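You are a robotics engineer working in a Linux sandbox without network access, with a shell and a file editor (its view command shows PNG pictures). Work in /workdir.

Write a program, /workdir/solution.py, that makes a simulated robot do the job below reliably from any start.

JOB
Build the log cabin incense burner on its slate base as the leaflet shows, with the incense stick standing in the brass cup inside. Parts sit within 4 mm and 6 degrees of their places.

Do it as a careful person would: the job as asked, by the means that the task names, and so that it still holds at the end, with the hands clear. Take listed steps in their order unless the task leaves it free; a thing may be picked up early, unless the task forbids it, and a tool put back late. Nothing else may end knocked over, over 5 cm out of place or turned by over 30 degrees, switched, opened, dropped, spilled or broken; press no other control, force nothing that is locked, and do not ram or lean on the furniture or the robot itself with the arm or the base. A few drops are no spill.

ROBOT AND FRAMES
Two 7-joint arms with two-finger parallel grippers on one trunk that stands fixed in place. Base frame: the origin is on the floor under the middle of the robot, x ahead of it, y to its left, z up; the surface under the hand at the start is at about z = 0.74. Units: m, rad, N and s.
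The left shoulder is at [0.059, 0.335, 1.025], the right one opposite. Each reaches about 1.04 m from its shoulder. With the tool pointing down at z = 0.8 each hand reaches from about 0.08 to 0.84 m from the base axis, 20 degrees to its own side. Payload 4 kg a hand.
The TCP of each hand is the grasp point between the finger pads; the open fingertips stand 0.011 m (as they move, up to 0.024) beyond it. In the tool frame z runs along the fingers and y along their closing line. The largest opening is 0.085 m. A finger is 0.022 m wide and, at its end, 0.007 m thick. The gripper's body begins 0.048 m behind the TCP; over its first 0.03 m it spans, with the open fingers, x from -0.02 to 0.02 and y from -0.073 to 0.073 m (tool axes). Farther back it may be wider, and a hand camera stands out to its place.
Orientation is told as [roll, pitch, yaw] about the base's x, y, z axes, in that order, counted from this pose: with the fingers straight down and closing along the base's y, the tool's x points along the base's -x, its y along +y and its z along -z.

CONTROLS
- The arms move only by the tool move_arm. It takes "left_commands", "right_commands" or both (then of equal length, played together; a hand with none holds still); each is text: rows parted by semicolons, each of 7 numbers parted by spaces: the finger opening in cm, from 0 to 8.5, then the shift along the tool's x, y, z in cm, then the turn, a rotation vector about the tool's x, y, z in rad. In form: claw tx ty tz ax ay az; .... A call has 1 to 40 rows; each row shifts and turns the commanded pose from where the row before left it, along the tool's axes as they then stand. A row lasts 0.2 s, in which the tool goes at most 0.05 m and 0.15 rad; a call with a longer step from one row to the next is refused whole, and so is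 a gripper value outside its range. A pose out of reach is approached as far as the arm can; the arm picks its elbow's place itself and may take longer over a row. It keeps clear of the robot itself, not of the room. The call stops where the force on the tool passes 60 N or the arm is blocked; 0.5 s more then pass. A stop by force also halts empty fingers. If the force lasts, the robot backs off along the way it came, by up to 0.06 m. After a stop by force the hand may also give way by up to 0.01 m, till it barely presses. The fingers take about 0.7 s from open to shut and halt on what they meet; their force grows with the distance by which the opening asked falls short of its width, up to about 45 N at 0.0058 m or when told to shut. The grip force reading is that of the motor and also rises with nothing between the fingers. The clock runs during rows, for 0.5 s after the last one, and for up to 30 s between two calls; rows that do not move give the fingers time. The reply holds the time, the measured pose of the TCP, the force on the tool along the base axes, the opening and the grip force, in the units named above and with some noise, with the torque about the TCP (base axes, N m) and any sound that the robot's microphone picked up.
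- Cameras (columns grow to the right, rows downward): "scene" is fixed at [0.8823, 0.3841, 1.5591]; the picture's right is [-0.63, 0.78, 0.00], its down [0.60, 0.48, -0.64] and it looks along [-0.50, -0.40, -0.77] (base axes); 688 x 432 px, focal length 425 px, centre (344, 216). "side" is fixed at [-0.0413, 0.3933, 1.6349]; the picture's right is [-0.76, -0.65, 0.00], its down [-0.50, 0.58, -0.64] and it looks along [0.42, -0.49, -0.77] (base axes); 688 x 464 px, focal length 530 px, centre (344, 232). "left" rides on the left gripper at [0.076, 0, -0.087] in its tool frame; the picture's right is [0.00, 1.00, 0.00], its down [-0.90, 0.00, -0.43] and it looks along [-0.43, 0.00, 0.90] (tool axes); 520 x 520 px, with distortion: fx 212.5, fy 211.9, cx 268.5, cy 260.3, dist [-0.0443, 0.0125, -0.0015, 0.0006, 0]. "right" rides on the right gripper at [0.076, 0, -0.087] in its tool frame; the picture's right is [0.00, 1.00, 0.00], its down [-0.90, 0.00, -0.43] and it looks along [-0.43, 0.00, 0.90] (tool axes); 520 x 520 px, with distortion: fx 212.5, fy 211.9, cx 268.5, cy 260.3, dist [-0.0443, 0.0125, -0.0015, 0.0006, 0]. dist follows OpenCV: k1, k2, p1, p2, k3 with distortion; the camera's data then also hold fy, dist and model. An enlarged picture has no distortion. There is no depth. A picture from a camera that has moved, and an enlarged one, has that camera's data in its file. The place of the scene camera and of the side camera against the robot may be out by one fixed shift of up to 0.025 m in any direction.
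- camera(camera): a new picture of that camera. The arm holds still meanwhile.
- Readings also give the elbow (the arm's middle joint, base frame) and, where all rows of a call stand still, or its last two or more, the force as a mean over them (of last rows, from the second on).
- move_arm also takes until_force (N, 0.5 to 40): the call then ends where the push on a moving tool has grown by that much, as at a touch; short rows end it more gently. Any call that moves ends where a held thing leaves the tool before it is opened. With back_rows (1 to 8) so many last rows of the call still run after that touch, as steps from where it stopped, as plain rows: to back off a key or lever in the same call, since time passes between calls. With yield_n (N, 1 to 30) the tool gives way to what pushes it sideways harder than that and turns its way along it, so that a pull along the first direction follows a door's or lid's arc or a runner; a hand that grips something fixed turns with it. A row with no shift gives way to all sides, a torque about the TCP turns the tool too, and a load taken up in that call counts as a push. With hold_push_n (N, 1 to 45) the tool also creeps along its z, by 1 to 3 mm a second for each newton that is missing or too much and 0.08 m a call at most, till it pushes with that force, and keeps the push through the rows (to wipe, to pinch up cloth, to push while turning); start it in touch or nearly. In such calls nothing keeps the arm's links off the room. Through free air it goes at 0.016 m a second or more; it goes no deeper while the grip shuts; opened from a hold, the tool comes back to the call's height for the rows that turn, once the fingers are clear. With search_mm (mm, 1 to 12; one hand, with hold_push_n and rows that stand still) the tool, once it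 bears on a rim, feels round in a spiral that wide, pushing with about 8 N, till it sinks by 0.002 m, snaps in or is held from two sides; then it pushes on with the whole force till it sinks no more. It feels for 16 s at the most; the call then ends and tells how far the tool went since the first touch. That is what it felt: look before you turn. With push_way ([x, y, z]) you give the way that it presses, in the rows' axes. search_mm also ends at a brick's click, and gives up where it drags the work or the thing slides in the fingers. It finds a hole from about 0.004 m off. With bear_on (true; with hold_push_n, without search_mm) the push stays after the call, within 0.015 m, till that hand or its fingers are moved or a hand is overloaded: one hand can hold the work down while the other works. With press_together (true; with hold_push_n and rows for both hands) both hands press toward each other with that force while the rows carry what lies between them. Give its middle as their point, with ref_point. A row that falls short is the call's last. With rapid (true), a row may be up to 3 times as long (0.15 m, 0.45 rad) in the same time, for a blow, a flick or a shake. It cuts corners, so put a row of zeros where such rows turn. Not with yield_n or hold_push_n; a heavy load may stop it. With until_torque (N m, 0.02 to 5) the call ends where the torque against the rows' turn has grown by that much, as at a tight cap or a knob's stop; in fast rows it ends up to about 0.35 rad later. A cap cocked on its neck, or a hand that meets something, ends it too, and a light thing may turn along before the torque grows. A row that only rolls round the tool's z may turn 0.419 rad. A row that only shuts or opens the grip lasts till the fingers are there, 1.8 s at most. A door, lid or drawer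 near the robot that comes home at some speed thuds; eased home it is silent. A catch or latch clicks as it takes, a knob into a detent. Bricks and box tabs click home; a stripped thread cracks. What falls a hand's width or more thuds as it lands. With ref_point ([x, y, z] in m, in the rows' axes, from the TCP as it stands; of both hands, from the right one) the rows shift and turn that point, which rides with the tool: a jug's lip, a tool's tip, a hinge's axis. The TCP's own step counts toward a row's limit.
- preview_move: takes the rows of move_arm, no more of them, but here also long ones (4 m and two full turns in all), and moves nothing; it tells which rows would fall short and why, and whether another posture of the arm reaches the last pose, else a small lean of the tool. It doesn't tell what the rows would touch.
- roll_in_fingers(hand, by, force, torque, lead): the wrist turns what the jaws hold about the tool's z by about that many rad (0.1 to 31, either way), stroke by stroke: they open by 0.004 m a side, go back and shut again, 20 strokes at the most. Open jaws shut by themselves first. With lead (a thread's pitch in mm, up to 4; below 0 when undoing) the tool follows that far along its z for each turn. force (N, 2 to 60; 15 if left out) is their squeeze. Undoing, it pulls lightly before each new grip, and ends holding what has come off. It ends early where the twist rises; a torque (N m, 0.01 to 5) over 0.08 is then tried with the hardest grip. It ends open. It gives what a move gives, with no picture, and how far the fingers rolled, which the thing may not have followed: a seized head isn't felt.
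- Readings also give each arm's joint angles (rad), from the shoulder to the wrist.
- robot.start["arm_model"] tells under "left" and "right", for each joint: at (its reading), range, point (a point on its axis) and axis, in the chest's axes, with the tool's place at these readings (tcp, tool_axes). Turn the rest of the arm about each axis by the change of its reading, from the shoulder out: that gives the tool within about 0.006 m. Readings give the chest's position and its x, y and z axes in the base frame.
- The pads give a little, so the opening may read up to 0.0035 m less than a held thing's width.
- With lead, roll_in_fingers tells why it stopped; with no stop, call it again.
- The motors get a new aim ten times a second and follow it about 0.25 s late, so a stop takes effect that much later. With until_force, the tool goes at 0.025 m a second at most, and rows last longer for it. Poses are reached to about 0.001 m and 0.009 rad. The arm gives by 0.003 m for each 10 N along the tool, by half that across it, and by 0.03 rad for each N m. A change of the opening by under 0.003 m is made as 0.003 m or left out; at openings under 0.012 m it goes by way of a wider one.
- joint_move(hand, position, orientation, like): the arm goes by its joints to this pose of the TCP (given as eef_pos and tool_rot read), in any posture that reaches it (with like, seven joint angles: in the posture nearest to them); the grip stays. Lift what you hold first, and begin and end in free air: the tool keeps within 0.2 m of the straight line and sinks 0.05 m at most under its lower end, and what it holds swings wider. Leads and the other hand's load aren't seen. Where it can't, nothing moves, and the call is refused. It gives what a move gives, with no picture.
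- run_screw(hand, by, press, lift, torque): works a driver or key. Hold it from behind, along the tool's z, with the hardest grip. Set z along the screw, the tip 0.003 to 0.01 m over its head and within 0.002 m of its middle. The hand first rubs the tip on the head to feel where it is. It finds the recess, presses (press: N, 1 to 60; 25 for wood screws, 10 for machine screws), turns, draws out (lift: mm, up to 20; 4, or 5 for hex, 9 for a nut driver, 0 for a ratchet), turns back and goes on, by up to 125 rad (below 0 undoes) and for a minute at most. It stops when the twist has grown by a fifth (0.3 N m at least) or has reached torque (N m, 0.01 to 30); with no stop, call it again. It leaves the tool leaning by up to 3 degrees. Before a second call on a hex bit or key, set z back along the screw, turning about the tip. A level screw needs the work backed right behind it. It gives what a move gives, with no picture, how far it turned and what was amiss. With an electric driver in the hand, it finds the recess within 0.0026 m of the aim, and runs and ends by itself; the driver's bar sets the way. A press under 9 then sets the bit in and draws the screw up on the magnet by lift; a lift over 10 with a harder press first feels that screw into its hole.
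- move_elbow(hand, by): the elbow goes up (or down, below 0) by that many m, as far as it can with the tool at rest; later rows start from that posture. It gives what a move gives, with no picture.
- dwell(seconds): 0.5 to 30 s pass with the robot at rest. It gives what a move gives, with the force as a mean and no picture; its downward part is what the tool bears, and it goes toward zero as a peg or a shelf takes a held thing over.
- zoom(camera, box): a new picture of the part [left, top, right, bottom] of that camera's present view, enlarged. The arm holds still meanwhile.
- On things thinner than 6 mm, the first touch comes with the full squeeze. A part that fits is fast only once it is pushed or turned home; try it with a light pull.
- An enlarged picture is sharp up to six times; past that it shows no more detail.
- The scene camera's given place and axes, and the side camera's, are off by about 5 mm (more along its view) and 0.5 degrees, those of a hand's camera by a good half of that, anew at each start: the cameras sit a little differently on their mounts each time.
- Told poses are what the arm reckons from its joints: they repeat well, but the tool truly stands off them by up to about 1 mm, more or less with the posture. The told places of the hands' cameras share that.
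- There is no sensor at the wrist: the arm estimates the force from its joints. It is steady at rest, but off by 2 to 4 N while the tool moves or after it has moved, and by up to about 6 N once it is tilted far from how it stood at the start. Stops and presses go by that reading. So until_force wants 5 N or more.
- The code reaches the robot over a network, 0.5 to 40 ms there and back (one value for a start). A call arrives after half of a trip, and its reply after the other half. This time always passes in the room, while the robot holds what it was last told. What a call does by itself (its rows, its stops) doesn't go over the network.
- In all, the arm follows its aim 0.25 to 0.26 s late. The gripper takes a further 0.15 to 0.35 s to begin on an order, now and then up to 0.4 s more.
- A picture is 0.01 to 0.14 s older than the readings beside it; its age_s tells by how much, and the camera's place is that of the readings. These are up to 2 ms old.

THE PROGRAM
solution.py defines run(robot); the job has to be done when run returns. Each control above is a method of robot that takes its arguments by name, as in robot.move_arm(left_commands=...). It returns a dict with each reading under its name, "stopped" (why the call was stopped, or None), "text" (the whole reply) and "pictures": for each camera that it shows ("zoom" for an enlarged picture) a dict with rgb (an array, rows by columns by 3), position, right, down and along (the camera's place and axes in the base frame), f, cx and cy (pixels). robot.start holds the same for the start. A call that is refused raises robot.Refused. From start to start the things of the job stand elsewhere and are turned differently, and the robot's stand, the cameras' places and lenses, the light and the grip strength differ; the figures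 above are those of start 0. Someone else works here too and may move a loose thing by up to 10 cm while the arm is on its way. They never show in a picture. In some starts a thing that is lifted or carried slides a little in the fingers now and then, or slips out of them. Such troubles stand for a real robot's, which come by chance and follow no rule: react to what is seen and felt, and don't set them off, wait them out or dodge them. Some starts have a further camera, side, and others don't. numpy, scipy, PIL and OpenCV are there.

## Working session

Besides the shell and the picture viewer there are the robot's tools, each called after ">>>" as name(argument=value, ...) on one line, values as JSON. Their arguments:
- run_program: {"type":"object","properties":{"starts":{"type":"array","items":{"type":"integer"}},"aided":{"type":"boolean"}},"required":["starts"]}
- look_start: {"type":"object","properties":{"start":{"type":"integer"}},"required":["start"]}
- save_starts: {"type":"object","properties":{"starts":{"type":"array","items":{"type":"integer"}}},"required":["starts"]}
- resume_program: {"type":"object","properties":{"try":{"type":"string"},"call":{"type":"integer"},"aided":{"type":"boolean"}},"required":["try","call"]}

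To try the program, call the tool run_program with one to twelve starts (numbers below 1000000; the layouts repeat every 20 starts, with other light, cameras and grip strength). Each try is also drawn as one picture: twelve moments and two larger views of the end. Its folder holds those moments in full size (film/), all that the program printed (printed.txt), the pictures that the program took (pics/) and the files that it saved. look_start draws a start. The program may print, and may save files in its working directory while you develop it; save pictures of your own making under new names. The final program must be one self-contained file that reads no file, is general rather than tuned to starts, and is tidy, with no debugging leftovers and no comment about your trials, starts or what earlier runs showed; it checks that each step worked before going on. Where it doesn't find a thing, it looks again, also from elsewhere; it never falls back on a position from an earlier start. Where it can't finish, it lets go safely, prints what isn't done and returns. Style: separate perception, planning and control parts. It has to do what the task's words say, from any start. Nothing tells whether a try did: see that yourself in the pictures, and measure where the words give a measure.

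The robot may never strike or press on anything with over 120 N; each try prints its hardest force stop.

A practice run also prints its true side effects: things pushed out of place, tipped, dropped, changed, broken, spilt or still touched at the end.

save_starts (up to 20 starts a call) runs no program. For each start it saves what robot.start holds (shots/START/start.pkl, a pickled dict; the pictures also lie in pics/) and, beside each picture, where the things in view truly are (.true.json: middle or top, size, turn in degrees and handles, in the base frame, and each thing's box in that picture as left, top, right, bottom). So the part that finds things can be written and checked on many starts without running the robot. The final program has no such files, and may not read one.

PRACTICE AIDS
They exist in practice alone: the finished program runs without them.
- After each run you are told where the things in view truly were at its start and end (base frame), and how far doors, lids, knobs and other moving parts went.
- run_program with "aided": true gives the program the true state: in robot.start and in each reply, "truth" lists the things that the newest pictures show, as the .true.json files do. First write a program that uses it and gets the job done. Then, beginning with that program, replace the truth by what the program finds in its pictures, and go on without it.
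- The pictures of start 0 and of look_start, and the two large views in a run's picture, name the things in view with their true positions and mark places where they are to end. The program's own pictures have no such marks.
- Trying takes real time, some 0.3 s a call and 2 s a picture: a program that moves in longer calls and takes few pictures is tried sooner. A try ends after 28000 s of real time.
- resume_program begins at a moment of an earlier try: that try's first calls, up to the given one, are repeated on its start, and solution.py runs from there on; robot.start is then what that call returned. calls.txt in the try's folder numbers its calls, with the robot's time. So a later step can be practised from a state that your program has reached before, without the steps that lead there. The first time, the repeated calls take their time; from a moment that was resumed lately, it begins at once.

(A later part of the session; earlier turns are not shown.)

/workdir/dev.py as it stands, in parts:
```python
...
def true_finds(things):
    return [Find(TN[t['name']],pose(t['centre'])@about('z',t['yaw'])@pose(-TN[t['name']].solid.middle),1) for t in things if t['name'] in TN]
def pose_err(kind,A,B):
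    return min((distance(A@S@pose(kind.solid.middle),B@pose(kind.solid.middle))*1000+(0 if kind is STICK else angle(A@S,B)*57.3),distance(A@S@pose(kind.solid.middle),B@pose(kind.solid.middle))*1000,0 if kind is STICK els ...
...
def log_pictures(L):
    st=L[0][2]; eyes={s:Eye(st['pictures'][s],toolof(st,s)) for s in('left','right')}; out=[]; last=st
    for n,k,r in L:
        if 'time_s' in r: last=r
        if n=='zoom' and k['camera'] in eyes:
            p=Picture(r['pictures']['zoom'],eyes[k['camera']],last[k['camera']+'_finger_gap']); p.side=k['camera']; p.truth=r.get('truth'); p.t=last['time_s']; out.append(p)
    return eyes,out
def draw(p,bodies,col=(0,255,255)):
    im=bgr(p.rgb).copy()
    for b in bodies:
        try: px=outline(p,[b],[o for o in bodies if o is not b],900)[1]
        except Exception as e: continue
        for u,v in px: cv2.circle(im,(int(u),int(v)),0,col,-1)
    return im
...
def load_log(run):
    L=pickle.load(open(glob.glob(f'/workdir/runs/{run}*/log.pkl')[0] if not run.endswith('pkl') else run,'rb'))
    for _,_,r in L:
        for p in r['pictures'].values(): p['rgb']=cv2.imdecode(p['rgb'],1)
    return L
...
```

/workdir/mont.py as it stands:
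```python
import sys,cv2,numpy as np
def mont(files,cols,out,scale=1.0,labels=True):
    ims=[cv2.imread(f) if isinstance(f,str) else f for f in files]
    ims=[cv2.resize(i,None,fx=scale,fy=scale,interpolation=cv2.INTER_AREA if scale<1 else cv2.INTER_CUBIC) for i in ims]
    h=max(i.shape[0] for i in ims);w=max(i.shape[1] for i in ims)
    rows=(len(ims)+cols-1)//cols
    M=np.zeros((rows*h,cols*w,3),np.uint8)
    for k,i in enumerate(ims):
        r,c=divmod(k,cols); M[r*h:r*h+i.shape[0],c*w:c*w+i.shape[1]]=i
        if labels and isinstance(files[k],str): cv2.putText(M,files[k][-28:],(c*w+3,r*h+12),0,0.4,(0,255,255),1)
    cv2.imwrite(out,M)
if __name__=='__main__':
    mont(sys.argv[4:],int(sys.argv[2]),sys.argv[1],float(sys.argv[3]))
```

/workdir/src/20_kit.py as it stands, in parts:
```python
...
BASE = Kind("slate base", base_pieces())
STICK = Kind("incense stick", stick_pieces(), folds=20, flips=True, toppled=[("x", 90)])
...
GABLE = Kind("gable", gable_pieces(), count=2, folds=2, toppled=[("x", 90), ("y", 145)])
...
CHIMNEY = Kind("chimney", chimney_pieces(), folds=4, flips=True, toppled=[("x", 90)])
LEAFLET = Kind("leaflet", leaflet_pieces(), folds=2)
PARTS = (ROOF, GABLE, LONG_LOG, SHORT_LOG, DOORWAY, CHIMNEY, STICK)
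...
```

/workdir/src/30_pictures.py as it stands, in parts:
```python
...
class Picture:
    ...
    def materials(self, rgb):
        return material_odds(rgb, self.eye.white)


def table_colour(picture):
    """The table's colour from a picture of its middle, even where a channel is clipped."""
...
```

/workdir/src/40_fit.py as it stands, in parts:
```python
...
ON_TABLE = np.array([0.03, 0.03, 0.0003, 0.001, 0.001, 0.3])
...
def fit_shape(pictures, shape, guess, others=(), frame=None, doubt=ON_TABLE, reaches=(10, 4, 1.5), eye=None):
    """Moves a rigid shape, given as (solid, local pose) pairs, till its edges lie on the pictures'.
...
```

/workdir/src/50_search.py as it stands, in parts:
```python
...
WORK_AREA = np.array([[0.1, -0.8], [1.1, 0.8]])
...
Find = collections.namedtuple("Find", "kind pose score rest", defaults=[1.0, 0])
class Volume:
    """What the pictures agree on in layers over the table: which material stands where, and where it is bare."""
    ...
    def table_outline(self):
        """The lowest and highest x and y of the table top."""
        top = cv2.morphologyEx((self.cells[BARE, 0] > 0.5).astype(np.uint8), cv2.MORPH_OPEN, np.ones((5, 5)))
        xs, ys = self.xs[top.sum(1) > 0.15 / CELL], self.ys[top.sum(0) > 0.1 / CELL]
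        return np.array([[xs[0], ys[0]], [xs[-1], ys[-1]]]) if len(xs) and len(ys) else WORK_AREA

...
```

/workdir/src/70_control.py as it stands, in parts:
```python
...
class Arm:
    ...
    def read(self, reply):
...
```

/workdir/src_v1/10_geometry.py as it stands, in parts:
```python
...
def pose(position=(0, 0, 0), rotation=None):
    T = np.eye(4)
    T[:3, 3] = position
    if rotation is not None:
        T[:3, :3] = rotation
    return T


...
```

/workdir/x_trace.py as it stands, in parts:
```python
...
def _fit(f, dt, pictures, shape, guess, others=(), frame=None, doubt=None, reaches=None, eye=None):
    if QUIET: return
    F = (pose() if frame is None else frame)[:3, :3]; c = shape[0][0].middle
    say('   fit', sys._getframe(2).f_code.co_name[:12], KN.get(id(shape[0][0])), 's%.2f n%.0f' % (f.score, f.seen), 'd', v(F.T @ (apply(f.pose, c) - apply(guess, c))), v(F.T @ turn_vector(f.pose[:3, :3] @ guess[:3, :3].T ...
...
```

```bash
cd /workdir && f=runs/011_start8/trace.txt; n=$(grep -n TROUBLE $f | head -1 | cut -d: -f1); sed -n "$((n-62)),$((n+3))p" $f | cut -c1-200
```

```text
  71.7 #38    fit sight_load incense stick s0.64 n101 d [-1.2 0.5 -0.1] [-0.1 -0.2 -0.0]
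  75.0 #40    fit fit_with_ret incense stick s0.82 n98 d [-0.1 -0.0 0.1] [0.1 -0.2 -0.1]
  75.0 #40    fit fit_with_ret incense stick s0.43 n88 d [-11.7 -0.3 9.2] [0.9 -14.9 0.2]
  75.0 #40    fit fit_with_ret incense stick s0.09 n87 d [10.0 -0.5 -14.2] [0.5 -6.9 0.3]
  75.0 #40    fit fit_with_ret incense stick s0.62 n66 d [0.3 -0.1 -1.0] [-0.0 -23.2 -0.1]
  75.0 #40    fit fit_with_ret incense stick s0.78 n94 d [-4.4 -0.0 0.2] [-0.0 -11.6 -0.0]
  75.0 #40    fit fit_with_ret incense stick s0.83 n96 d [4.3 -0.0 0.6] [0.1 11.2 -0.1]
  75.0 #40    fit sight_load incense stick s0.81 n101 d [-0.1 -0.0 0.1] [0.0 -0.1 -0.0]
  75.0 #41    fit sight_cabin slate base s0.98 n383 d [-0.6 -0.9 -0.7] [0.0 0.1 0.2]
  76.8 #43    fit fit_with_ret incense stick s0.79 n97 d [0.6 -0.0 -0.8] [0.2 -0.7 0.1]
  76.8 #43    fit fit_with_ret incense stick s0.27 n113 d [0.1 -0.9 -2.9] [1.0 -1.4 -0.3]
  76.8 #43    fit fit_with_ret incense stick s0.23 n97 d [2.0 -0.8 -4.7] [1.1 -1.0 0.3]
  76.8 #43    fit fit_with_ret incense stick s0.32 n44 d [5.2 0.1 -1.7] [-0.1 -5.4 -0.1]
  76.8 #43    fit fit_with_ret incense stick s0.80 n97 d [-3.9 -0.0 -0.5] [0.2 -12.0 0.1]
  76.8 #43    fit fit_with_ret incense stick s0.79 n97 d [6.2 -0.0 -1.9] [0.2 9.2 0.1]
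  76.8 #43    fit sight_load incense stick s0.79 n101 d [0.0 -0.0 -0.1] [0.1 -0.1 0.0]
  76.8 #44    fit sight_cabin slate base s0.97 n261 d [1.1 -0.1 -0.1] [0.0 0.0 -0.1]
  78.9 #45   move right True  left [1.7 -0.1 -0.3] 0.5deg F [-0.4 -0.1 1.7] gap 14.1 sq 23
  81.5 #48    fit sight_cabin slate base s0.97 n414 d [-0.6 -0.1 0.0] [0.0 -0.0 0.1]
  81.5 #48    fit sits incense stick s0.79 n20 d [0.5 0.0 -0.0] [-0.0 0.0 0.1]
  81.5 #48    fit refit incense stick s0.59 n35 d [3.7 -1.4 4.5] [-1.6 -8.0 -1.6]
  81.5 #48 PICK 0s right short log 0.94 [522 -483 753] r0; of 168 z [-0.00 0.00 -1.00] open 40 cost 0.6
  84.7 #50    fit fit_with_ret short log s0.98 n339 d [0.7 -0.3 0.3] [0.0 0.0 -0.1]
  86.1 #52    fit fit_with_ret short log s0.96 n351 d [-0.5 -0.3 0.3] [0.0 0.0 -0.1]
  87.8 #53   move right True  left [-0.3 0.1 -0.4] 0.3deg F [-0.1 -0.4 1.2] gap 39.7 sq 0
  89.2 #54   grasp #2 gap 25.9 sq 30
  89.2 #55    fit fit_with_ret short log s0.93 n282 d [-0.8 0.5 -0.5] [-0.8 -1.3 -0.1]
  89.2 #55    fit sight_load short log s0.93 n282 d [-0.7 0.4 -0.3] [-0.1 -0.9 -0.1]
  92.6 #57    fit fit_with_ret short log s0.95 n252 d [-0.1 0.1 -0.1] [-0.5 -0.3 -0.0]
  92.6 #57    fit sight_load short log s0.95 n256 d [-0.1 0.1 -0.1] [-0.1 -0.2 -0.0]
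  92.6 #58    fit sight_cabin slate base s0.96 n304 d [-0.1 -0.2 0.4] [-0.1 0.1 -0.1]
  94.3 #60    fit fit_with_ret short log s0.97 n185 d [0.0 -0.0 0.3] [-0.3 0.5 -0.0]
  94.3 #60    fit sight_load short log s0.97 n178 d [-0.0 -0.1 0.2] [-0.0 0.3 -0.0]
  94.3 #61    fit sight_cabin slate base s0.97 n205 d [0.6 0.3 -0.1] [-0.0 0.0 0.0]
  96.1 #62   move right True  left [1.5 1.0 -1.3] 0.4deg F [0.1 -0.7 4.3] gap 25.9 sq 30
  98.7 #65    fit sight_cabin slate base s0.97 n299 d [-0.5 -0.2 0.2] [-0.0 0.1 0.0]
  98.7 #65    fit sits short log s0.98 n252 d [-0.1 0.2 0.1] [-0.0 -0.0 0.0]
  98.7 #65    fit refit short log s0.98 n242 d [0.2 0.1 1.6] [-1.9 -1.2 -0.1]
  98.7 #65 PICK 0s right short log 0.90 [440 -64 752] r0; of 168 z [-0.00 0.00 -1.00] open 40 cost 0.7
 101.2 #67    fit fit_with_ret short log s0.92 n385 d [-0.1 -0.2 0.3] [-0.0 0.0 0.1]
 102.5 #69    fit fit_with_ret short log s0.95 n437 d [0.1 -0.3 0.6] [-0.0 0.0 0.0]
 104.3 #70   move right True  left [-0.5 -0.4 0.8] 0.2deg F [0.0 -0.1 2.9] gap 40.0 sq 0
 105.6 #71   grasp #3 gap 25.9 sq 30
 105.6 #72    fit fit_with_ret short log s0.92 n273 d [-1.8 0.5 -1.8] [-0.7 -0.9 0.1]
 105.6 #72    fit sight_load short log s0.91 n278 d [-1.7 0.5 -1.3] [-0.1 -0.6 0.1]
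 108.5 #74    fit fit_with_ret short log s0.94 n249 d [-0.2 0.1 -0.6] [-0.5 -0.5 -0.0]
 108.5 #74    fit sight_load short log s0.93 n245 d [-0.2 0.0 -0.5] [-0.1 -0.3 0.0]
 108.5 #75    fit sight_cabin slate base s0.91 n376 d [0.6 0.3 -0.2] [0.1 0.0 -0.2]
 110.3 #77    fit fit_with_ret short log s0.96 n176 d [-0.0 -0.0 0.0] [-0.0 0.3 -0.0]
 110.3 #77    fit sight_load short log s0.97 n174 d [-0.0 -0.0 -0.0] [-0.0 0.1 -0.0]
 110.3 #78    fit sight_cabin slate base s0.88 n256 d [0.1 -0.3 -0.1] [0.1 -0.1 -0.0]
 112.3 #79   move right False stopped in row 3 (right hand): the force on the tool changed by as much as was asked; the  left [0.2 0.5 -5.6] 0.2deg F [-0.3 -0.4 2.4] gap 25.9 sq 30
 113.6 #81    fit fit_with_ret short log s0.97 n169 d [0.3 0.1 -0.4] [0.0 -2.5 -0.2]
 113.6 #81    fit sight_load short log s0.95 n173 d [0.4 0.1 -0.0] [-0.0 -1.6 -0.2]
 113.6 #82    fit sight_cabin slate base s0.89 n251 d [-0.0 -0.0 -0.2] [0.0 -0.0 0.0]
 115.5 #83   move right True  left [1.0 1.1 -4.8] 0.4deg F [-2.5 -0.4 6.6] gap 25.9 sq 30
 116.8 #84   move right True  left [0.3 -0.0 5.0] 0.3deg F [-1.7 -0.7 0.3] gap 25.9 sq 30
 116.8 #85    fit fit_with_ret short log s0.92 n155 d [0.1 -0.0 -1.0] [0.1 -3.2 -0.0]
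 116.8 #85    fit sight_load short log s0.91 n154 d [0.1 0.0 -0.2] [-0.0 -2.0 -0.1]
 116.8 #86    fit sight_cabin slate base s0.88 n240 d [0.0 0.1 0.2] [0.0 -0.0 0.0]
 118.6 #87   move right True  left [0.9 1.0 -4.1] 0.5deg F [-2.4 -0.4 8.3] gap 25.9 sq 31
 120.0 #88   move right True  left [-0.0 0.1 4.6] 0.2deg F [-0.1 0.0 -0.4] gap 25.9 sq 31
 120.0 #88 TROUBLE the short log does not go into its place [677 -27 782] 14.4s after grasp []
 120.0 #88 LANDING 0s short log 1.00 [456 -0 753] r0;
 122.8 #90    fit fit_with_ret short log s0.80 n251 d [0.1 0.0 -1.2] [-0.1 -3.4 0.1]
 122.8 #90    fit fit_with_ret short log s0.68 n278 d [-3.3 -0.0 0.2] [-0.0 -3.4 0.1]
```

```bash
cd /workdir && f=runs/011_start12/trace.txt; n=$(grep -n TROUBLE $f | head -1 | cut -d: -f1); sed -n "$((n-50)),$((n+1))p" $f | cut -c1-200
```

```text
 156.1 #91    fit fit_with_ret incense stick s0.21 n110 d [3.0 0.5 3.6] [-0.5 11.1 -0.2]
 156.1 #91    fit fit_with_ret incense stick s0.84 n100 d [-0.7 0.0 -9.1] [-0.2 0.8 0.1]
 156.1 #91    fit fit_with_ret incense stick s0.84 n99 d [-5.0 0.0 0.9] [-0.2 -10.7 0.1]
 156.1 #91    fit fit_with_ret incense stick s0.84 n99 d [3.7 0.0 1.5] [-0.2 12.1 0.1]
 156.1 #91    fit sight_load incense stick s0.85 n101 d [-0.2 -0.0 0.2] [-0.1 0.2 0.0]
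 156.1 #92    fit sight_cabin slate base s0.98 n452 d [0.9 -0.9 1.6] [-0.1 0.0 0.2]
 157.9 #94    fit fit_with_ret incense stick s0.85 n99 d [-0.4 0.0 0.5] [-0.1 0.4 0.1]
 157.9 #94    fit fit_with_ret incense stick s0.22 n137 d [-5.7 -0.8 6.2] [0.2 4.4 -0.4]
 157.9 #94    fit fit_with_ret incense stick s0.29 n107 d [3.3 -0.4 6.0] [0.0 0.4 0.3]
 157.9 #94    fit fit_with_ret incense stick s0.84 n103 d [-0.5 0.0 -9.3] [-0.1 0.6 0.1]
 157.9 #94    fit fit_with_ret incense stick s0.85 n100 d [-4.9 0.0 0.7] [-0.1 -10.9 0.2]
 157.9 #94    fit fit_with_ret incense stick s0.85 n100 d [4.0 -0.0 1.4] [-0.1 11.9 0.2]
 157.9 #94    fit sight_load incense stick s0.86 n99 d [-0.1 0.0 0.2] [-0.1 0.1 0.0]
 157.9 #95    fit sight_cabin slate base s0.98 n361 d [0.0 0.2 0.1] [0.0 -0.0 -0.0]
 159.7 #96   move left False stopped in row 3 (left hand): the force on the tool changed by as much as was asked; the c left [-0.2 -0.6 -6.0] 0.4deg F [-0.5 0.4 -0.1] gap 14.0 sq 19
 161.0 #98    fit fit_with_ret incense stick s0.87 n108 d [-0.5 0.0 0.4] [-0.0 -0.8 0.1]
 161.0 #98    fit fit_with_ret incense stick s0.19 n104 d [-6.9 -0.9 3.9] [0.9 -11.8 -0.2]
 161.0 #98    fit fit_with_ret incense stick s0.34 n99 d [10.2 -0.7 0.9] [0.9 11.7 0.2]
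 161.0 #98    fit fit_with_ret incense stick s0.85 n111 d [-0.7 0.0 -9.4] [-0.0 -0.7 0.1]
 161.0 #98    fit fit_with_ret incense stick s0.87 n108 d [-5.0 0.0 0.4] [-0.0 -12.3 0.1]
 161.0 #98    fit fit_with_ret incense stick s0.86 n109 d [3.8 0.0 1.3] [0.0 10.7 0.1]
 161.0 #98    fit sight_load incense stick s0.86 n107 d [-0.5 0.0 0.4] [-0.0 -0.7 0.0]
 161.0 #99    fit sight_cabin slate base s0.99 n370 d [0.0 -0.0 -0.1] [-0.0 -0.0 0.0]
 162.7 #100   move left True  left [0.1 -2.2 0.6] 0.6deg F [-0.4 0.5 1.3] gap 14.0 sq 18
 165.4 #103    fit sight_cabin slate base s0.98 n443 d [0.0 -0.5 0.0] [-0.0 -0.0 -0.0]
 165.4 #103    fit sits incense stick s0.73 n17 d [0.3 -0.4 -0.0] [0.0 0.0 -0.1]
 165.4 #103    fit refit incense stick s0.75 n26 d [-0.1 0.7 -1.6] [0.6 -1.5 -17.0]
 165.4 #103 PICK 0s left short log 0.91 [393 170 753] r0; of 168 z [0.00 0.00 -1.00] open 40 cost 1.1
 167.8 #105    fit fit_with_ret short log s0.92 n402 d [0.1 -0.2 0.4] [0.0 0.0 0.0]
 169.2 #107    fit fit_with_ret short log s0.95 n447 d [-0.0 0.1 0.7] [0.0 0.0 -0.0]
 171.0 #108   move left True  left [0.0 -0.7 -0.0] 0.3deg F [-0.7 -0.1 1.8] gap 39.6 sq 0
 172.3 #109   grasp #2 gap 26.0 sq 20
 172.3 #110    fit fit_with_ret short log s0.94 n304 d [-0.6 -0.8 -0.6] [0.3 -0.6 0.1]
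 172.3 #110    fit sight_load short log s0.94 n308 d [-0.6 -0.8 -0.5] [0.1 -0.5 0.1]
 176.2 #112    fit fit_with_ret short log s0.95 n286 d [-0.0 -0.0 -0.0] [-0.4 -0.2 -0.0]
 176.2 #112    fit sight_load short log s0.96 n283 d [-0.1 -0.0 -0.1] [-0.0 -0.2 -0.0]
 176.2 #113    fit sight_cabin slate base s0.94 n302 d [-0.2 0.5 -0.3] [0.1 0.0 -0.0]
 178.0 #115    fit fit_with_ret short log s0.97 n212 d [-0.1 -0.0 -0.4] [-0.3 -0.3 -0.0]
 178.0 #115    fit sight_load short log s0.97 n211 d [-0.1 -0.0 -0.3] [-0.0 -0.2 -0.0]
 178.0 #116    fit sight_cabin slate base s0.93 n228 d [0.2 -0.2 0.1] [0.1 -0.1 -0.1]
 180.0 #117   move left False stopped in row 3 (left hand): the force on the tool changed by as much as was asked; the c left [0.1 -0.9 -5.5] 0.4deg F [-0.9 0.2 2.3] gap 26.0 sq 21
 181.3 #119    fit fit_with_ret short log s0.98 n199 d [0.3 -0.0 -0.4] [-0.3 -4.2 0.0]
 181.3 #119    fit sight_load short log s0.97 n207 d [0.3 -0.0 0.0] [-0.0 -3.0 0.0]
 181.3 #120    fit sight_cabin slate base s0.91 n230 d [-0.1 -0.1 -0.2] [0.1 0.0 0.0]
 183.2 #121   move left False stopped in row 3 (left hand): the force on the tool changed by as much as was asked; the c left [-0.5 -1.2 -5.9] 0.3deg F [-0.5 0.7 0.8] gap 26.0 sq 21
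 184.6 #123    fit fit_with_ret short log s0.95 n201 d [0.3 -0.0 -0.6] [-0.1 -3.2 0.0]
 184.6 #123    fit sight_load short log s0.95 n197 d [0.3 -0.0 -0.3] [-0.0 -2.1 0.0]
 184.6 #124    fit sight_cabin slate base s0.94 n259 d [-0.0 0.0 0.4] [0.0 -0.0 -0.1]
 186.4 #125   move left True  left [0.4 -1.0 -4.5] 0.5deg F [-1.3 2.8 9.6] gap 26.0 sq 20
 187.8 #126   move left True  left [0.6 0.0 5.1] 0.3deg F [0.9 -0.4 -0.7] gap 26.0 sq 21
 187.8 #126 TROUBLE the short log does not go into its place [481 -18 784] 15.5s after grasp []
 187.8 #126 LANDING 1s short log 1.00 [480 90 753] r0;
```

```bash
cd /workdir && for s in 0 9; do echo == $s; grep -v "  fit \|  move \|  grasp" runs/011_start$s/trace.txt | cut -c1-420 | awk 'NR==3 || NR>8'; done
```

```text
== 0
  53.9 #30 search 5s short log 0.95 [467 -513 752] r0; short log 0.93 [321 -120 751] r0; gable 0.96 [614 242 771] r0; doorway 0.87 [359 110 767] r0; short log 0.92 [376 -320 752] r0; roof 0.93 [571 -286 784] r0; gable 0.87 [536 234 770] r0; incense stick 0.85 [322 -1 755] r0; long log 0.80 [273 314 752] r0; long log 0.77 [351 299 753] r0; long log 0.77 [463 229 753] r0; short log 0.70 [254 -283 752] r0; chimney 0.69 
 114.8 #78 stray 2s short log -> short log 0.96 [546 -468 753] r0;
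 114.8 #78 reviewed 3s built 2 missing [] TRUE
 114.8 #78 PICK 0s right short log 0.96 [546 -468 753] r0; of 168 z [0.00 0.00 -1.00] open 40 cost 0.6
 135.8 #95 PICK 0s right long log 0.69 [415 237 752] r0; of 168 z [0.00 -0.00 -1.00] open 34 cost 1.3
 154.1 #112 PICK 0s right long log 0.77 [463 229 753] r0; of 168 z [0.00 0.00 -1.00] open 34 cost 1.1
 171.7 #129 PICK 0s right short log 0.91 [376 -319 753] r0; of 168 z [0.00 0.00 -1.00] open 40 cost 1.5
 188.6 #146 PICK 0s left short log 0.70 [254 -283 752] r0; of 168 z [0.00 -0.00 -1.00] open 40 cost 1.6
 214.2 #164 PICK 0s left long log 0.77 [351 299 753] r0; of 168 z [-0.02 0.21 -0.98] open 40 cost 1.9
 233.6 #181 PICK 0s right long log 0.80 [273 314 752] r0; of 168 z [-0.00 0.00 -1.00] open 40 cost 2.1
 260.2 #199 PICK 0s right doorway 0.87 [359 110 767] r0; of 12 z [-0.00 -0.00 -1.00] open 52 cost 2.8
 279.7 #216 PICK 0s left gable 0.96 [614 242 771] r0; of 84 z [0.00 0.00 -1.00] open 40 cost 0.7
 303.0 #234 PICK 0s left gable 0.87 [536 234 770] r0; of 84 z [-0.00 0.00 -1.00] open 40 cost 0.2
 322.5 #251 PICK 0s right roof 0.93 [571 -286 784] r0; of 12 z [-0.00 0.00 -1.00] open 46 cost 0.9
 331.5 #254 TROUBLE a part may not sit right [544 -55 739] 19.5s after grasp []
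 333.6 #255 REVIEW [544 -55]
 342.6 #263 stray 1s incense stick -> none
 342.6 #263 stray 1s long log -> none
 342.6 #263 stray 4s doorway -> doorway 0.80 [464 -49 782] rNone up[0.00 -0.01 1.00];
 342.6 #263 reviewed 7s built 10 missing [] incense stick 0.76 [546 -57 773] rNone up[0.12 0.19 0.98]; long log 0.80 [495 -51 807] rNone up[0.01 0.31 0.95]; TRUE
 342.6 #263 PICK 1s right long log 0.80 [495 -51 807] rNone up[0.01 0.31 0.95]; of 6480 z [0.29 -0.21 -0.93] open 40 cost 3.2
 361.3 #270 LANDING 0s long log 1.00 [360 -0 753] r0;
 369.7 #276 REVIEW [360 -0]
 377.4 #284 stray 2s chimney -> chimney 0.78 [249 51 757] r0;
 377.4 #284 stray 1s incense stick -> incense stick 0.59 [534 -51 786] rNone up[0.17 0.94 -0.28];
 377.4 #284 stray 2s long log -> long log 0.87 [359 -0 751] rNone up[-0.00 -0.12 0.99];
 377.4 #284 stray 2s gable -> gable 0.94 [571 134 752] rNone up[-0.03 1.00 0.01];
 377.4 #284 reviewed 8s built 7 missing [] incense stick 0.85 [543 -58 773] rNone up[0.10 0.01 0.99]; long log 0.91 [591 -61 807] rNone up[0.07 -0.05 1.00]; gable 0.87 [543 -123 842] rNone up[0.10 -0.00 0.99]; gable 0.94 [571 134 752] rNone up[-0.03 1.00 0.01]; TRUE cabingable [544 -122 843] y171.0 t6
 377.4 #284 PICK 0s right gable 0.87 [543 -123 842] rNone up[0.10 -0.00 0.99]; of 1576 z [0.10 -0.02 -0.99] open 40 cost 0.1
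 393.6 #291 LANDING 1s gable 1.00 [360 180 772] r0;
 402.1 #297 REVIEW [360 180]
 417.8 #306 stray 2s chimney -> chimney 0.79 [249 52 757] r0;
 417.8 #306 reviewed 2s built 7 missing [] incense stick 0.85 [543 -58 773] rNone up[0.10 0.01 0.99]; long log 0.91 [591 -61 807] rNone up[0.07 -0.05 1.00]; gable 0.94 [573 136 753] r1 up[0.00 1.00 0.00]; TRUE cabingable [572 135 753] y-146.0 t90
 417.8 #306 PICK 0s left long log 0.91 [591 -61 807] rNone up[0.07 -0.05 1.00]; of 6480 z [-0.06 -0.06 -1.00] open 40 cost 0.2
 428.4 #313 LANDING 1s long log 1.00 [330 -180 753] r0;
 437.3 #319 REVIEW [330 -180]
 453.9 #328 stray 2s long log -> long log 0.86 [359 -1 752] rNone up[-0.00 0.85 0.52];
 453.9 #328 reviewed 3s built 7 missing [] incense stick 0.85 [543 -58 773] rNone up[0.10 0.01 0.99]; gable 0.94 [573 136 753] r1 up[0.00 1.00 0.00]; TRUE
 453.9 #328 PICK 0s right incense stick 0.85 [543 -58 773] rNone up[0.10 0.01 0.99]; of 240 z [-0.01 -0.10 -0.99] open 28 cost 0.9
 473.4 #345 TROUBLE the incense stick may not sit right [544 -55 794] 9.3s after grasp []
 474.7 #346 REVIEW [544 -55]
 483.0 #354 stray 3s long log -> long log 0.68 [359 0 751] rNone up[0.00 0.94 -0.35];
 483.0 #354 stray 1s incense stick -> none
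 483.0 #354 reviewed 5s built 7 missing [] gable 0.94 [572 135 753] r1 up[0.00 1.00 0.00]; long log 0.68 [359 0 751] rNone up[0.00 0.94 -0.35]; short log 0.93 [535 -125 795] rNone up[0.01 -0.09 1.00]; TRUE cabingable [572 135 753] y-146.0 t90
 483.0 #354 PICK 0s right short log 0.93 [535 -125 795] rNone up[0.01 -0.09 1.00]; of 168 z [0.01 -0.09 -1.00] open 40 cost 0.2
 503.3 #371 PICK 0s left long log 0.99 [331 -182 753] r0; of 168 z [0.00 0.00 -1.00] open 40 cost 0.9
 527.9 #389 PICK 0s none 168
 527.9 #389 PICK 0s none 6480
 527.9 #389 PICK 0s none 6480
== 9
  54.2 #30 search 5s short log 0.98 [493 -226 752] r0; short log 0.96 [397 -296 753] r0; gable 0.96 [607 155 772] r0; short log 0.94 [435 -372 753] r0; gable 0.93 [702 290 771] r0; short log 0.90 [453 -552 753] r0; incense stick 0.89 [380 -243 755] r0; doorway 0.86 [307 87 768] r0; roof 0.84 [723 -402 786] r0; long log 0.84 [494 257 753] r0; long log 0.78 [333 228 753] r0; long log 0.76 [389 260 754] r0; long log 0.7
  85.8 #48 reviewed 4s built 0 missing [] TRUE
  85.8 #48 PICK 0s right incense stick 0.90 [380 -242 755] r0; of 240 z [0.00 0.00 -1.00] open 28 cost 1.3
 105.8 #65 PICK 0s right short log 0.90 [453 -552 753] r0; of 168 z [0.00 -0.00 -1.00] open 40 cost 0.6
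 124.6 #82 PICK 0s right short log 0.98 [493 -226 753] r0; of 168 z [0.00 0.00 -1.00] open 40 cost 0.5
 140.3 #99 PICK 0s right long log 0.78 [333 228 753] r0; of 168 z [0.00 -0.00 -1.00] open 40 cost 0.8
 145.7 #103 TROUBLE the long log is not where it was [332 228 753] 14.7s after grasp []
 147.0 #104 REVIEW [332 228]
 161.8 #113 stray 2s long log -> long log 0.78 [290 307 744] rNone up[-0.00 0.27 0.96];
 161.8 #113 reviewed 3s built 3 missing [] long log 0.78 [290 307 744] rNone up[-0.00 0.27 0.96]; TRUE
 161.8 #113 PICK 0s left long log 0.98 [493 256 753] r0; of 168 z [0.00 0.00 -1.00] open 40 cost 0.3
 182.9 #130 PICK 0s left long log 0.89 [389 259 753] r0; of 168 z [0.00 0.00 -1.00] open 40 cost 0.9
 200.2 #147 PICK 0s right short log 0.98 [434 -372 753] r0; of 168 z [0.00 0.00 -1.00] open 40 cost 1.2
 221.9 #165 PICK 0s right short log 0.96 [397 -296 753] r0; of 168 z [0.00 0.00 -1.00] open 40 cost 0.9
 239.0 #182 PICK 0s right long log 0.73 [692 15 754] r0; of 168 z [-0.04 0.20 -0.98] open 40 cost 1.6
 257.2 #199 PICK 0s none 168
 257.2 #199 PICK 0s none 6480
 257.2 #199 PICK 0s none 6480
```

```bash
cd /workdir && for s in 8 12; do echo == $s; grep "search " runs/011_start$s/trace.txt | tail -1 | cut -c1-900; done;  grep -v "  fit \|  move \|  grasp" runs/011_start12/trace.txt | cut -c1-200 | sed -n 4,40p
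```

```text
== 8
  53.1 #30 search 5s short log 0.96 [462 -337 754] r0; short log 0.95 [439 -240 754] r0; long log 0.95 [583 116 752] r0; short log 0.94 [522 -483 753] r0; roof 0.93 [674 -360 786] r0; gable 0.92 [677 266 771] r0; gable 0.91 [736 129 772] r0; short log 0.90 [440 -64 752] r0; doorway 0.87 [432 78 768] r0; incense stick 0.89 [369 89 754] r0; long log 0.83 [427 212 754] r0; long log 0.78 [360 294 753] r0; long log 0.81 [390 -447 755] r0; chimney 0.68 [436 -181 758] r0; leaflet 0.56 [891 14 872] r0;
== 12
  54.5 #30 search 5s long log 0.97 [529 199 753] r0; gable 0.96 [632 -36 771] r0; short log 0.97 [335 -237 754] r0; short log 0.96 [329 -309 753] r0; roof 0.94 [540 -365 785] r0; short log 0.91 [392 209 754] r0; long log 0.93 [269 217 753] r0; short log 0.91 [401 -509 753] r0; long log 0.87 [336 234 753] r0; incense stick 0.86 [283 -140 755] r0; doorway 0.82 [312 67 769] r0; long log 0.73 [301 -507 752] r0; chimney 0.74 [292 -23 758] r0;
  54.5 #30 REVIEW [380 0]
  68.7 #38 stray 1s gable -> none
  68.7 #38 stray 2s chimney -> chimney 0.78 [292 -23 757] r0;
  68.7 #38 stray 1s gable -> none
  68.7 #38 reviewed 5s built 0 missing ['gable'] short log 0.90 [392 209 754] rNone up[0.00 -0.15 0.99]; TRUE
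  68.7 #38 REVIEW [380 260]
  81.3 #46 stray 1s gable -> none
  81.3 #46 stray 2s short log -> short log 0.91 [393 170 753] r0;
  81.3 #46 stray 1s gable -> none
  81.3 #46 reviewed 5s built 0 missing ['gable'] TRUE
  81.3 #46 REVIEW [380 -260]
  98.4 #55 stray 1s gable -> none
  98.4 #55 stray 1s gable -> none
  98.4 #55 reviewed 3s built 0 missing ['gable'] TRUE
  98.4 #55 REVIEW [380 500]
 111.2 #64 stray 1s gable -> none
 111.2 #64 stray 1s gable -> none
 111.2 #64 reviewed 2s built 0 missing ['gable'] TRUE
 111.2 #64 REVIEW [380 -500]
 123.0 #73 stray 1s gable -> none
 123.0 #73 stray 3s long log -> long log 0.78 [313 -546 753] r0;
 123.0 #73 stray 1s gable -> none
 123.0 #73 reviewed 5s built 0 missing ['gable'] TRUE
 123.0 #73 REVIEW [620 0]
 137.3 #81 stray 1s gable -> gable 0.60 [776 186 752] rNone up[-0.51 0.09 -0.86];
 137.3 #81 reviewed 2s built 0 missing [] gable 0.60 [776 186 752] rNone up[-0.51 0.09 -0.86]; TRUE
 137.3 #81 PICK 0s left incense stick 0.91 [282 -139 755] r0; of 240 z [0.00 0.00 -1.00] open 28 cost 1.2
 165.4 #103 PICK 0s left short log 0.91 [393 170 753] r0; of 168 z [0.00 0.00 -1.00] open 40 cost 1.1
 187.8 #126 TROUBLE the short log does not go into its place [481 -18 784] 15.5s after grasp []
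 187.8 #126 LANDING 1s short log 1.00 [480 90 753] r0;
 195.7 #132 REVIEW [480 90]
 203.1 #140 stray 2s chimney -> chimney 0.85 [292 -24 757] r0;
 203.1 #140 stray 3s doorway -> doorway 0.85 [311 67 768] r0;
 203.1 #140 stray 1s incense stick -> none
 203.1 #140 reviewed 7s built 1 missing [] gable 0.60 [776 186 752] rNone up[-0.51 0.09 -0.86]; TRUE
 203.1 #140 REVIEW [481 -18]
 217.2 #148 stray 2s chimney -> chimney 0.78 [293 -24 757] r0;
```

```bash
cd /workdir && cat > bench.py <<'EOF'
from dev import *
import os
def calibrated(run):
    """log, all pictures (eyes calibrated as the program would), the survey's wide pictures, truth at start, base"""
    L=load_log(run); eyes,P=log_pictures(L); 
    seen={}
    for _,_,r in L[:31]:
        for t in r.get('truth') or []: seen[(t['name'],tuple(t['centre']))]=t
    truth=true_finds(seen.values()); tb=[t for t in truth if t.kind is BASE][0].pose; W=[]
    for s in ('right','left'):
        mine=[p for p in P if p.side==s][:7]; e=eyes[s]; e.white=table_colour(mine[0])
        f=fit_shape(mine[:4],BASE.shape,tb,eye=e,reaches=(14,7,3,1.5,1.2)); W+=[mine[0]]+mine[4:]
    k=0
    for i,(n,kw,r) in enumerate(L):
        if n=='zoom' and kw['camera'] in eyes: P[k].call=i; k+=1
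    return L,P,W,truth,Find(BASE,f.pose)
def err(f,truth): return min([pose_err(f.kind,f.pose,t.pose) for t in truth if t.kind is f.kind]+[(999,0)])
RUNS=['010_start5','010_start6','010_start4','011_start0','011_start7','011_start8','011_start9','011_start10','011_start11','011_start12']
EOF
cat > t16.py <<'EOF'
from bench import *
L,P,W,truth,base=calibrated('011_start12')
print([(t.kind.name,np.round(t.pose[:2,3],2)) for t in truth if t.kind in(GABLE,LEAFLET)])
V=Volume(W,WORK_AREA); print(V.table_outline())
mont([draw(p,[(f.kind.solid,f.pose) for f in truth]) for p in [W[1],W[4],W[5],W[6]]],2,'m1.png')
EOF
python3 t16.py; grep -B3 -A1 "TROUBLE" runs/011_start0/trace.txt | sed -n 6,12p | cut -c1-200;  grep -B14 "TROUBLE a part" runs/011_start0/trace.txt | cut -c1-150; grep -B9 -m1 "TROUBLE" runs/011_start9/trace.txt | cut -c1-150;  grep -B9 -m1 "TROUBLE" runs/011_start11/trace.txt | cut -c1-150
```

```text
[('gable', array([ 0.63, -0.04])), ('gable', array([0.79, 0.23])), ('leaflet', array([ 0.78, -0.13]))]
[[ 0.22  -0.692]
 [ 0.996  0.596]]
--
 331.5 #254    fit sight_cabin slate base s0.91 n203 d [-1.2 -1.0 -1.1] [-0.1 0.0 -0.1]
 331.5 #254    fit sits incense stick s0.72 n21 d [-0.2 -0.1 0.0] [0.0 -0.0 -0.1]
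 331.5 #254    fit refit incense stick s0.83 n23 d [0.5 -2.4 -2.3] [-3.5 -3.4 -3.1]
 331.5 #254 TROUBLE a part may not sit right [544 -55 739] 19.5s after grasp []
 333.6 #255 REVIEW [544 -55]
--
 316.3 #243    fit sight_load gable s0.95 n97 d [-0.0 0.0 -0.1] [0.2 0.1 -0.1]
 316.3 #244    fit sight_cabin slate base s0.76 n134 d [-0.3 -0.2 -1.2] [0.1 0.1 -0.1]
 317.9 #246    fit fit_with_ret gable s0.95 n92 d [0.0 -0.0 0.0] [0.1 -0.0 0.0]
 317.9 #246    fit sight_load gable s0.94 n92 d [0.0 -0.0 0.0] [0.0 -0.0 0.0]
 317.9 #247    fit sight_cabin slate base s0.74 n125 d [0.2 -0.1 0.1] [0.0 0.0 0.0]
 319.8 #248   move left True  left [2.3 1.4 -0.9] 0.3deg F [0.6 1.4 3.6] gap 26.1 sq 39
 322.5 #251    fit sight_cabin slate base s0.84 n170 d [-0.3 0.4 0.3] [-0.0 0.0 -0.1]
 322.5 #251    fit sits gable s0.95 n80 d [-0.3 -0.2 -0.3] [0.1 -0.1 0.0]
 322.5 #251    fit refit gable s0.96 n80 d [-0.3 -0.2 -0.7] [0.3 0.2 0.0]
 322.5 #251 PICK 0s right roof 0.93 [571 -286 784] r0; of 12 z [-0.00 0.00 -1.00] open 46 cost 0.9
 331.5 #253   move right True  left [-1.7 0.9 4.1] 0.5deg F [-2.3 -0.2 0.9] gap 85.2 sq 0
 331.5 #254    fit sight_cabin slate base s0.91 n203 d [-1.2 -1.0 -1.1] [-0.1 0.0 -0.1]
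 331.5 #254    fit sits incense stick s0.72 n21 d [-0.2 -0.1 0.0] [0.0 -0.0 -0.1]
 331.5 #254    fit refit incense stick s0.83 n23 d [0.5 -2.4 -2.3] [-3.5 -3.4 -3.1]
 331.5 #254 TROUBLE a part may not sit right [544 -55 739] 19.5s after grasp []
  68.1 #35   move left True  left [-0.1 0.0 -0.1] 0.2deg F [0.2 -0.3 0.5] gap 27.6 sq 0
  69.4 #36   grasp #1 gap 13.5 sq 18
  69.4 #37    fit fit_with_ret incense stick s0.33 n98 d [-2.1 -1.5 1.4] [0.1 0.7 0.1]
  69.4 #37    fit fit_with_ret incense stick s0.14 n102 d [-4.2 0.3 0.8] [-0.4 -3.5 0.1]
  69.4 #37    fit fit_with_ret incense stick s0.06 n93 d [1.8 -0.1 -3.7] [0.7 -6.4 -0.0]
  69.4 #37    fit fit_with_ret incense stick s0.39 n58 d [-4.3 -1.1 4.2] [1.2 -21.8 0.4]
  69.4 #37    fit fit_with_ret incense stick s0.33 n99 d [-6.5 -1.5 1.9] [0.1 -10.6 0.1]
  69.4 #37    fit fit_with_ret incense stick s0.33 n97 d [2.4 -1.5 1.8] [0.1 12.1 0.1]
  69.4 #37    fit sight_load incense stick s0.31 n97 d [-1.1 -1.4 0.2] [0.2 -0.2 0.0]
  70.6 #38 TROUBLE the incense stick does not sit in the fingers as it should [380 -243 777] 1.2s after grasp []
 331.5 #263   move right True  left [-0.6 0.2 0.0] 0.2deg F [-0.8 -0.9 2.2] gap 45.6 sq 0
 332.6 #264   grasp #14 gap 32.0 sq 18
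 332.6 #265    fit fit_with_ret chimney s0.40 n353 d [-1.3 0.0 1.4] [-0.0 0.7 0.2]
 332.6 #265    fit fit_with_ret chimney s0.11 n400 d [-3.6 0.0 -2.3] [0.4 2.4 0.3]
 332.6 #265    fit fit_with_ret chimney s0.08 n333 d [8.7 0.1 -1.4] [-0.3 11.8 0.1]
 332.6 #265    fit fit_with_ret chimney s0.40 n354 d [-1.3 0.0 -8.6] [-0.0 0.7 0.2]
 332.6 #265    fit fit_with_ret chimney s0.40 n352 d [-4.1 0.0 1.7] [0.0 -10.7 0.2]
 332.6 #265    fit fit_with_ret chimney s0.40 n352 d [1.5 0.0 1.7] [-0.0 12.2 0.2]
 332.6 #265    fit sight_load chimney s0.40 n354 d [-1.1 0.0 1.1] [-0.0 0.5 0.1]
 334.1 #266 TROUBLE the chimney does not sit in the fingers as it should [339 -64 770] 1.5s after grasp []
```

View /workdir/m1.png

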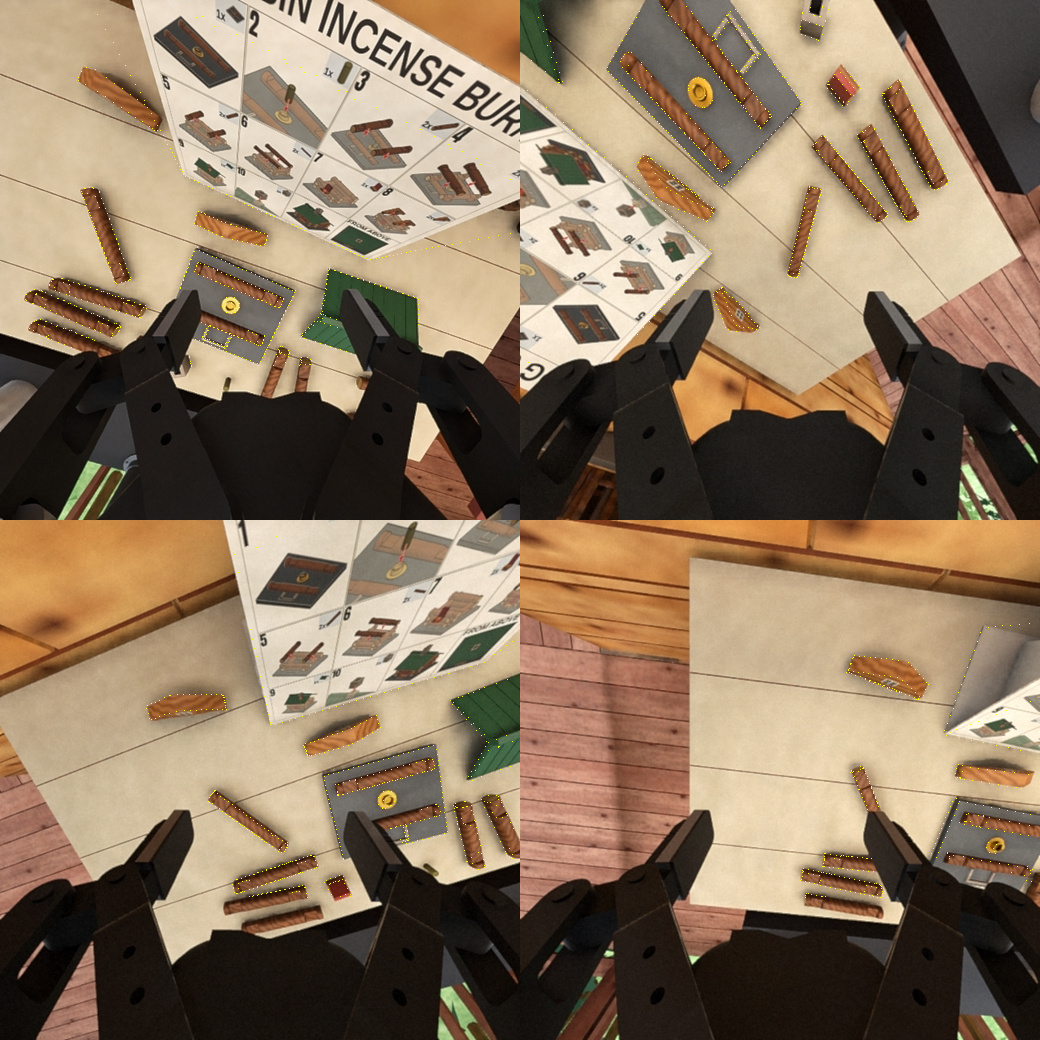

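```bash
cd /workdir && cat > t17.py <<'EOF'
from bench import *
ims=[]
for run,call,kind in (('011_start9',37,STICK),('011_start11',265,CHIMNEY)):
    L,P,W,truth,base=calibrated(run)
    p=[q for q in P if q.call==call][0]; print(p.side,np.round(p.eye.error*1000,1),p.eye.white,p.f)
    T=[t for t in truth if t.kind is kind][0].pose
    ims+= [draw(p,[(kind.solid,T)]), cv2.applyColorMap((p.materials(p.rgb).argmax(0)*28).astype(np.uint8),cv2.COLORMAP_JET)]
mont(ims,2,'m1.png')
EOF
python3 t17.py
```

```text
left [-2.2 -1.1 -0.7  2.  -3.5  0.4] [184.13718 162.92543 131.875  ] 1047.5
right [ 1.  -0.7 -3.   3.2  1.6  1.3] [254.33759 235.0049  204.65625] 827.7
```

View /workdir/m1.png

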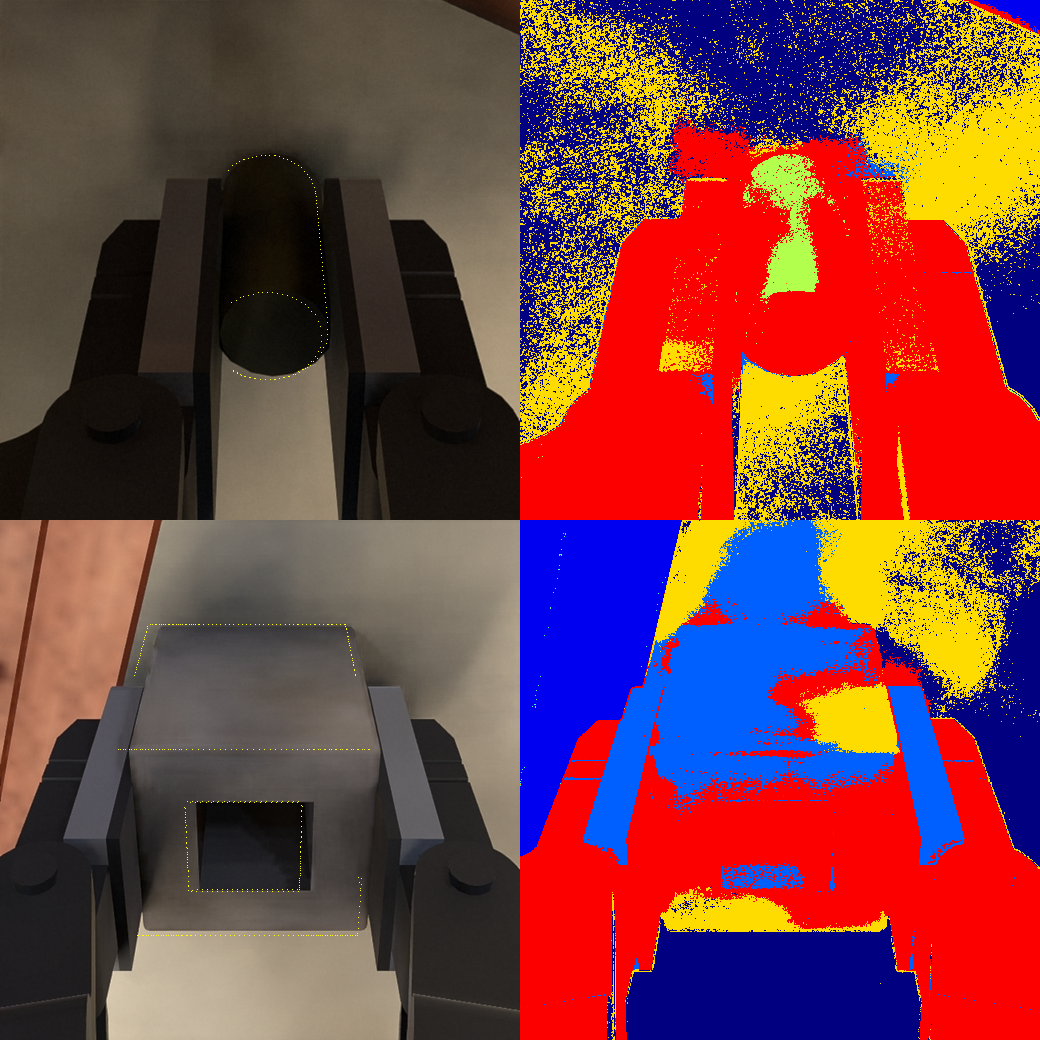

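```bash
cd /workdir && cp -r src src_v2 && cat > record.py <<'EOF'
"""record.py RUN : replays a logged run through src_v2 and stores the inputs of its top-level fits."""
import sys,glob,pickle
exec(''.join(open(f).read() for f in sorted(glob.glob('/workdir/src_v2/*.py'))))
class Done(BaseException): pass
class Replay:
    class Refused(Exception): pass
    def __init__(s,L,last): s.L=L; s.i=0; s.start=L[0][2]; s.last=last
    def __getattr__(s,name):
        def call(**kw):
            s.i+=1
            if s.i>=min(len(s.L),s.last): raise Done
            n,k,r=s.L[s.i]
            if n!=name or (n=='zoom' and max(abs(a-b) for a,b in zip(k['box'],kw['box']))>2): print('diverged',s.i); raise Done
            return r
        return call
KN={id(k.solid):k.name for k in (BASE,LEAFLET,*PARTS)}
for run_ in sys.argv[1:]:
    name,last=run_.split(':')
    L=pickle.load(open(f'/workdir/runs/{name}/log.pkl','rb'))[:int(last)]
    for _,_,r in L:
        for p in r['pictures'].values(): p['rgb']=cv2.imdecode(p['rgb'],1)
    R=Replay(L,int(last)); out=[]
    _look=globals().setdefault('LOOK',Arm.look); _fit=globals().setdefault('FIT',fit_shape)
    def look(self,*a,**k): p=_look(self,*a,**k); p.call=R.i; return p
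    Arm.look=look
    def fit_shape(pictures,shape,guess,others=(),frame=None,doubt=ON_TABLE,reaches=(10,4,1.5),eye=None):
        f=_fit(pictures,shape,guess,others,frame,doubt,reaches,eye)
        fr=sys._getframe(1); who=fr.f_code.co_name
        if who=='fit_with_retries': who=fr.f_back.f_code.co_name if 'step' not in fr.f_locals else None
        elif who=='sight_load': who=None
        if who in('sight','sight_load','sight_cabin','sits'):
            out.append(dict(who=who,call=pictures[0].call,error=pictures[0].eye.error.copy(),shape=[(KN[id(s)],T) for s,T in shape],guess=guess,others=[(KN[id(s)],T) for s,T in others],frame=frame,doubt=doubt,reaches=reaches,pose=f.pose,score=f.score,seen=f.seen))
        return f
    try: run(R)
    except Done: pass
    pickle.dump(out,open(f'/workdir/bench/{name}.pkl','wb')); print(name,R.i,len(out))
EOF
mkdir -p bench; (python3 record.py 011_start0:255 011_start4:999 011_start7:999 011_start8:70 > /tmp/a.txt 2>&1 &  python3 record.py 011_start9:999 011_start10:999 011_start11:999 011_start12:105 >/tmp/b.txt 2>&1; wait); cat /tmp/a.txt /tmp/b.txt | grep -v "looking\|built\|done"
cat > t18.py <<'EOF'
from bench import *
PAL=np.array([[255,255,255],[30,90,170],[140,90,60],[0,160,0],[0,0,255],[0,130,130],[255,0,255],[0,255,255],[0,0,0]],np.float32)
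ims=[]
for run in ('011_start12','011_start8','011_start9','011_start0'):
    L,P,W,truth,base=calibrated(run)
    for p in (W[1],W[5]):
        o=p.materials(cv2.GaussianBlur(p.rgb,(0,0),.7)); ims+=[cv2.resize(bgr(p.rgb),(300,300),interpolation=cv2.INTER_AREA),cv2.resize((np.tensordot(o,PAL,(0,0))+128*(1-o.sum(0))[...,None]).astype(np.uint8),(300,300),interpolation=cv2.INTER_AREA)]
cv2.imwrite('m1.png',np.vstack([np.hstack(ims[k:k+4]) for k in range(0,16,4)]))
EOF
python3 t18.py; grep -ho "leaflet [0-9.]*" runs/01[01]*/trace.txt | tr '\n' ' '
```

```text
011_start0 255 112
011_start4 274 133
011_start7 274 133
011_start8 70 20
stopped: there is no way to take the long log
011_start9 200 77
011_start10 278 135
011_start11 293 136
011_start12 105 11
leaflet 0.55 leaflet 0.62 leaflet 0.54 leaflet 0.44 leaflet 0.52 leaflet 0.70 leaflet 0.69 leaflet 0.57 leaflet 0.56 leaflet 0.68 bash:  3377 Killed                     python3 t18.py
```

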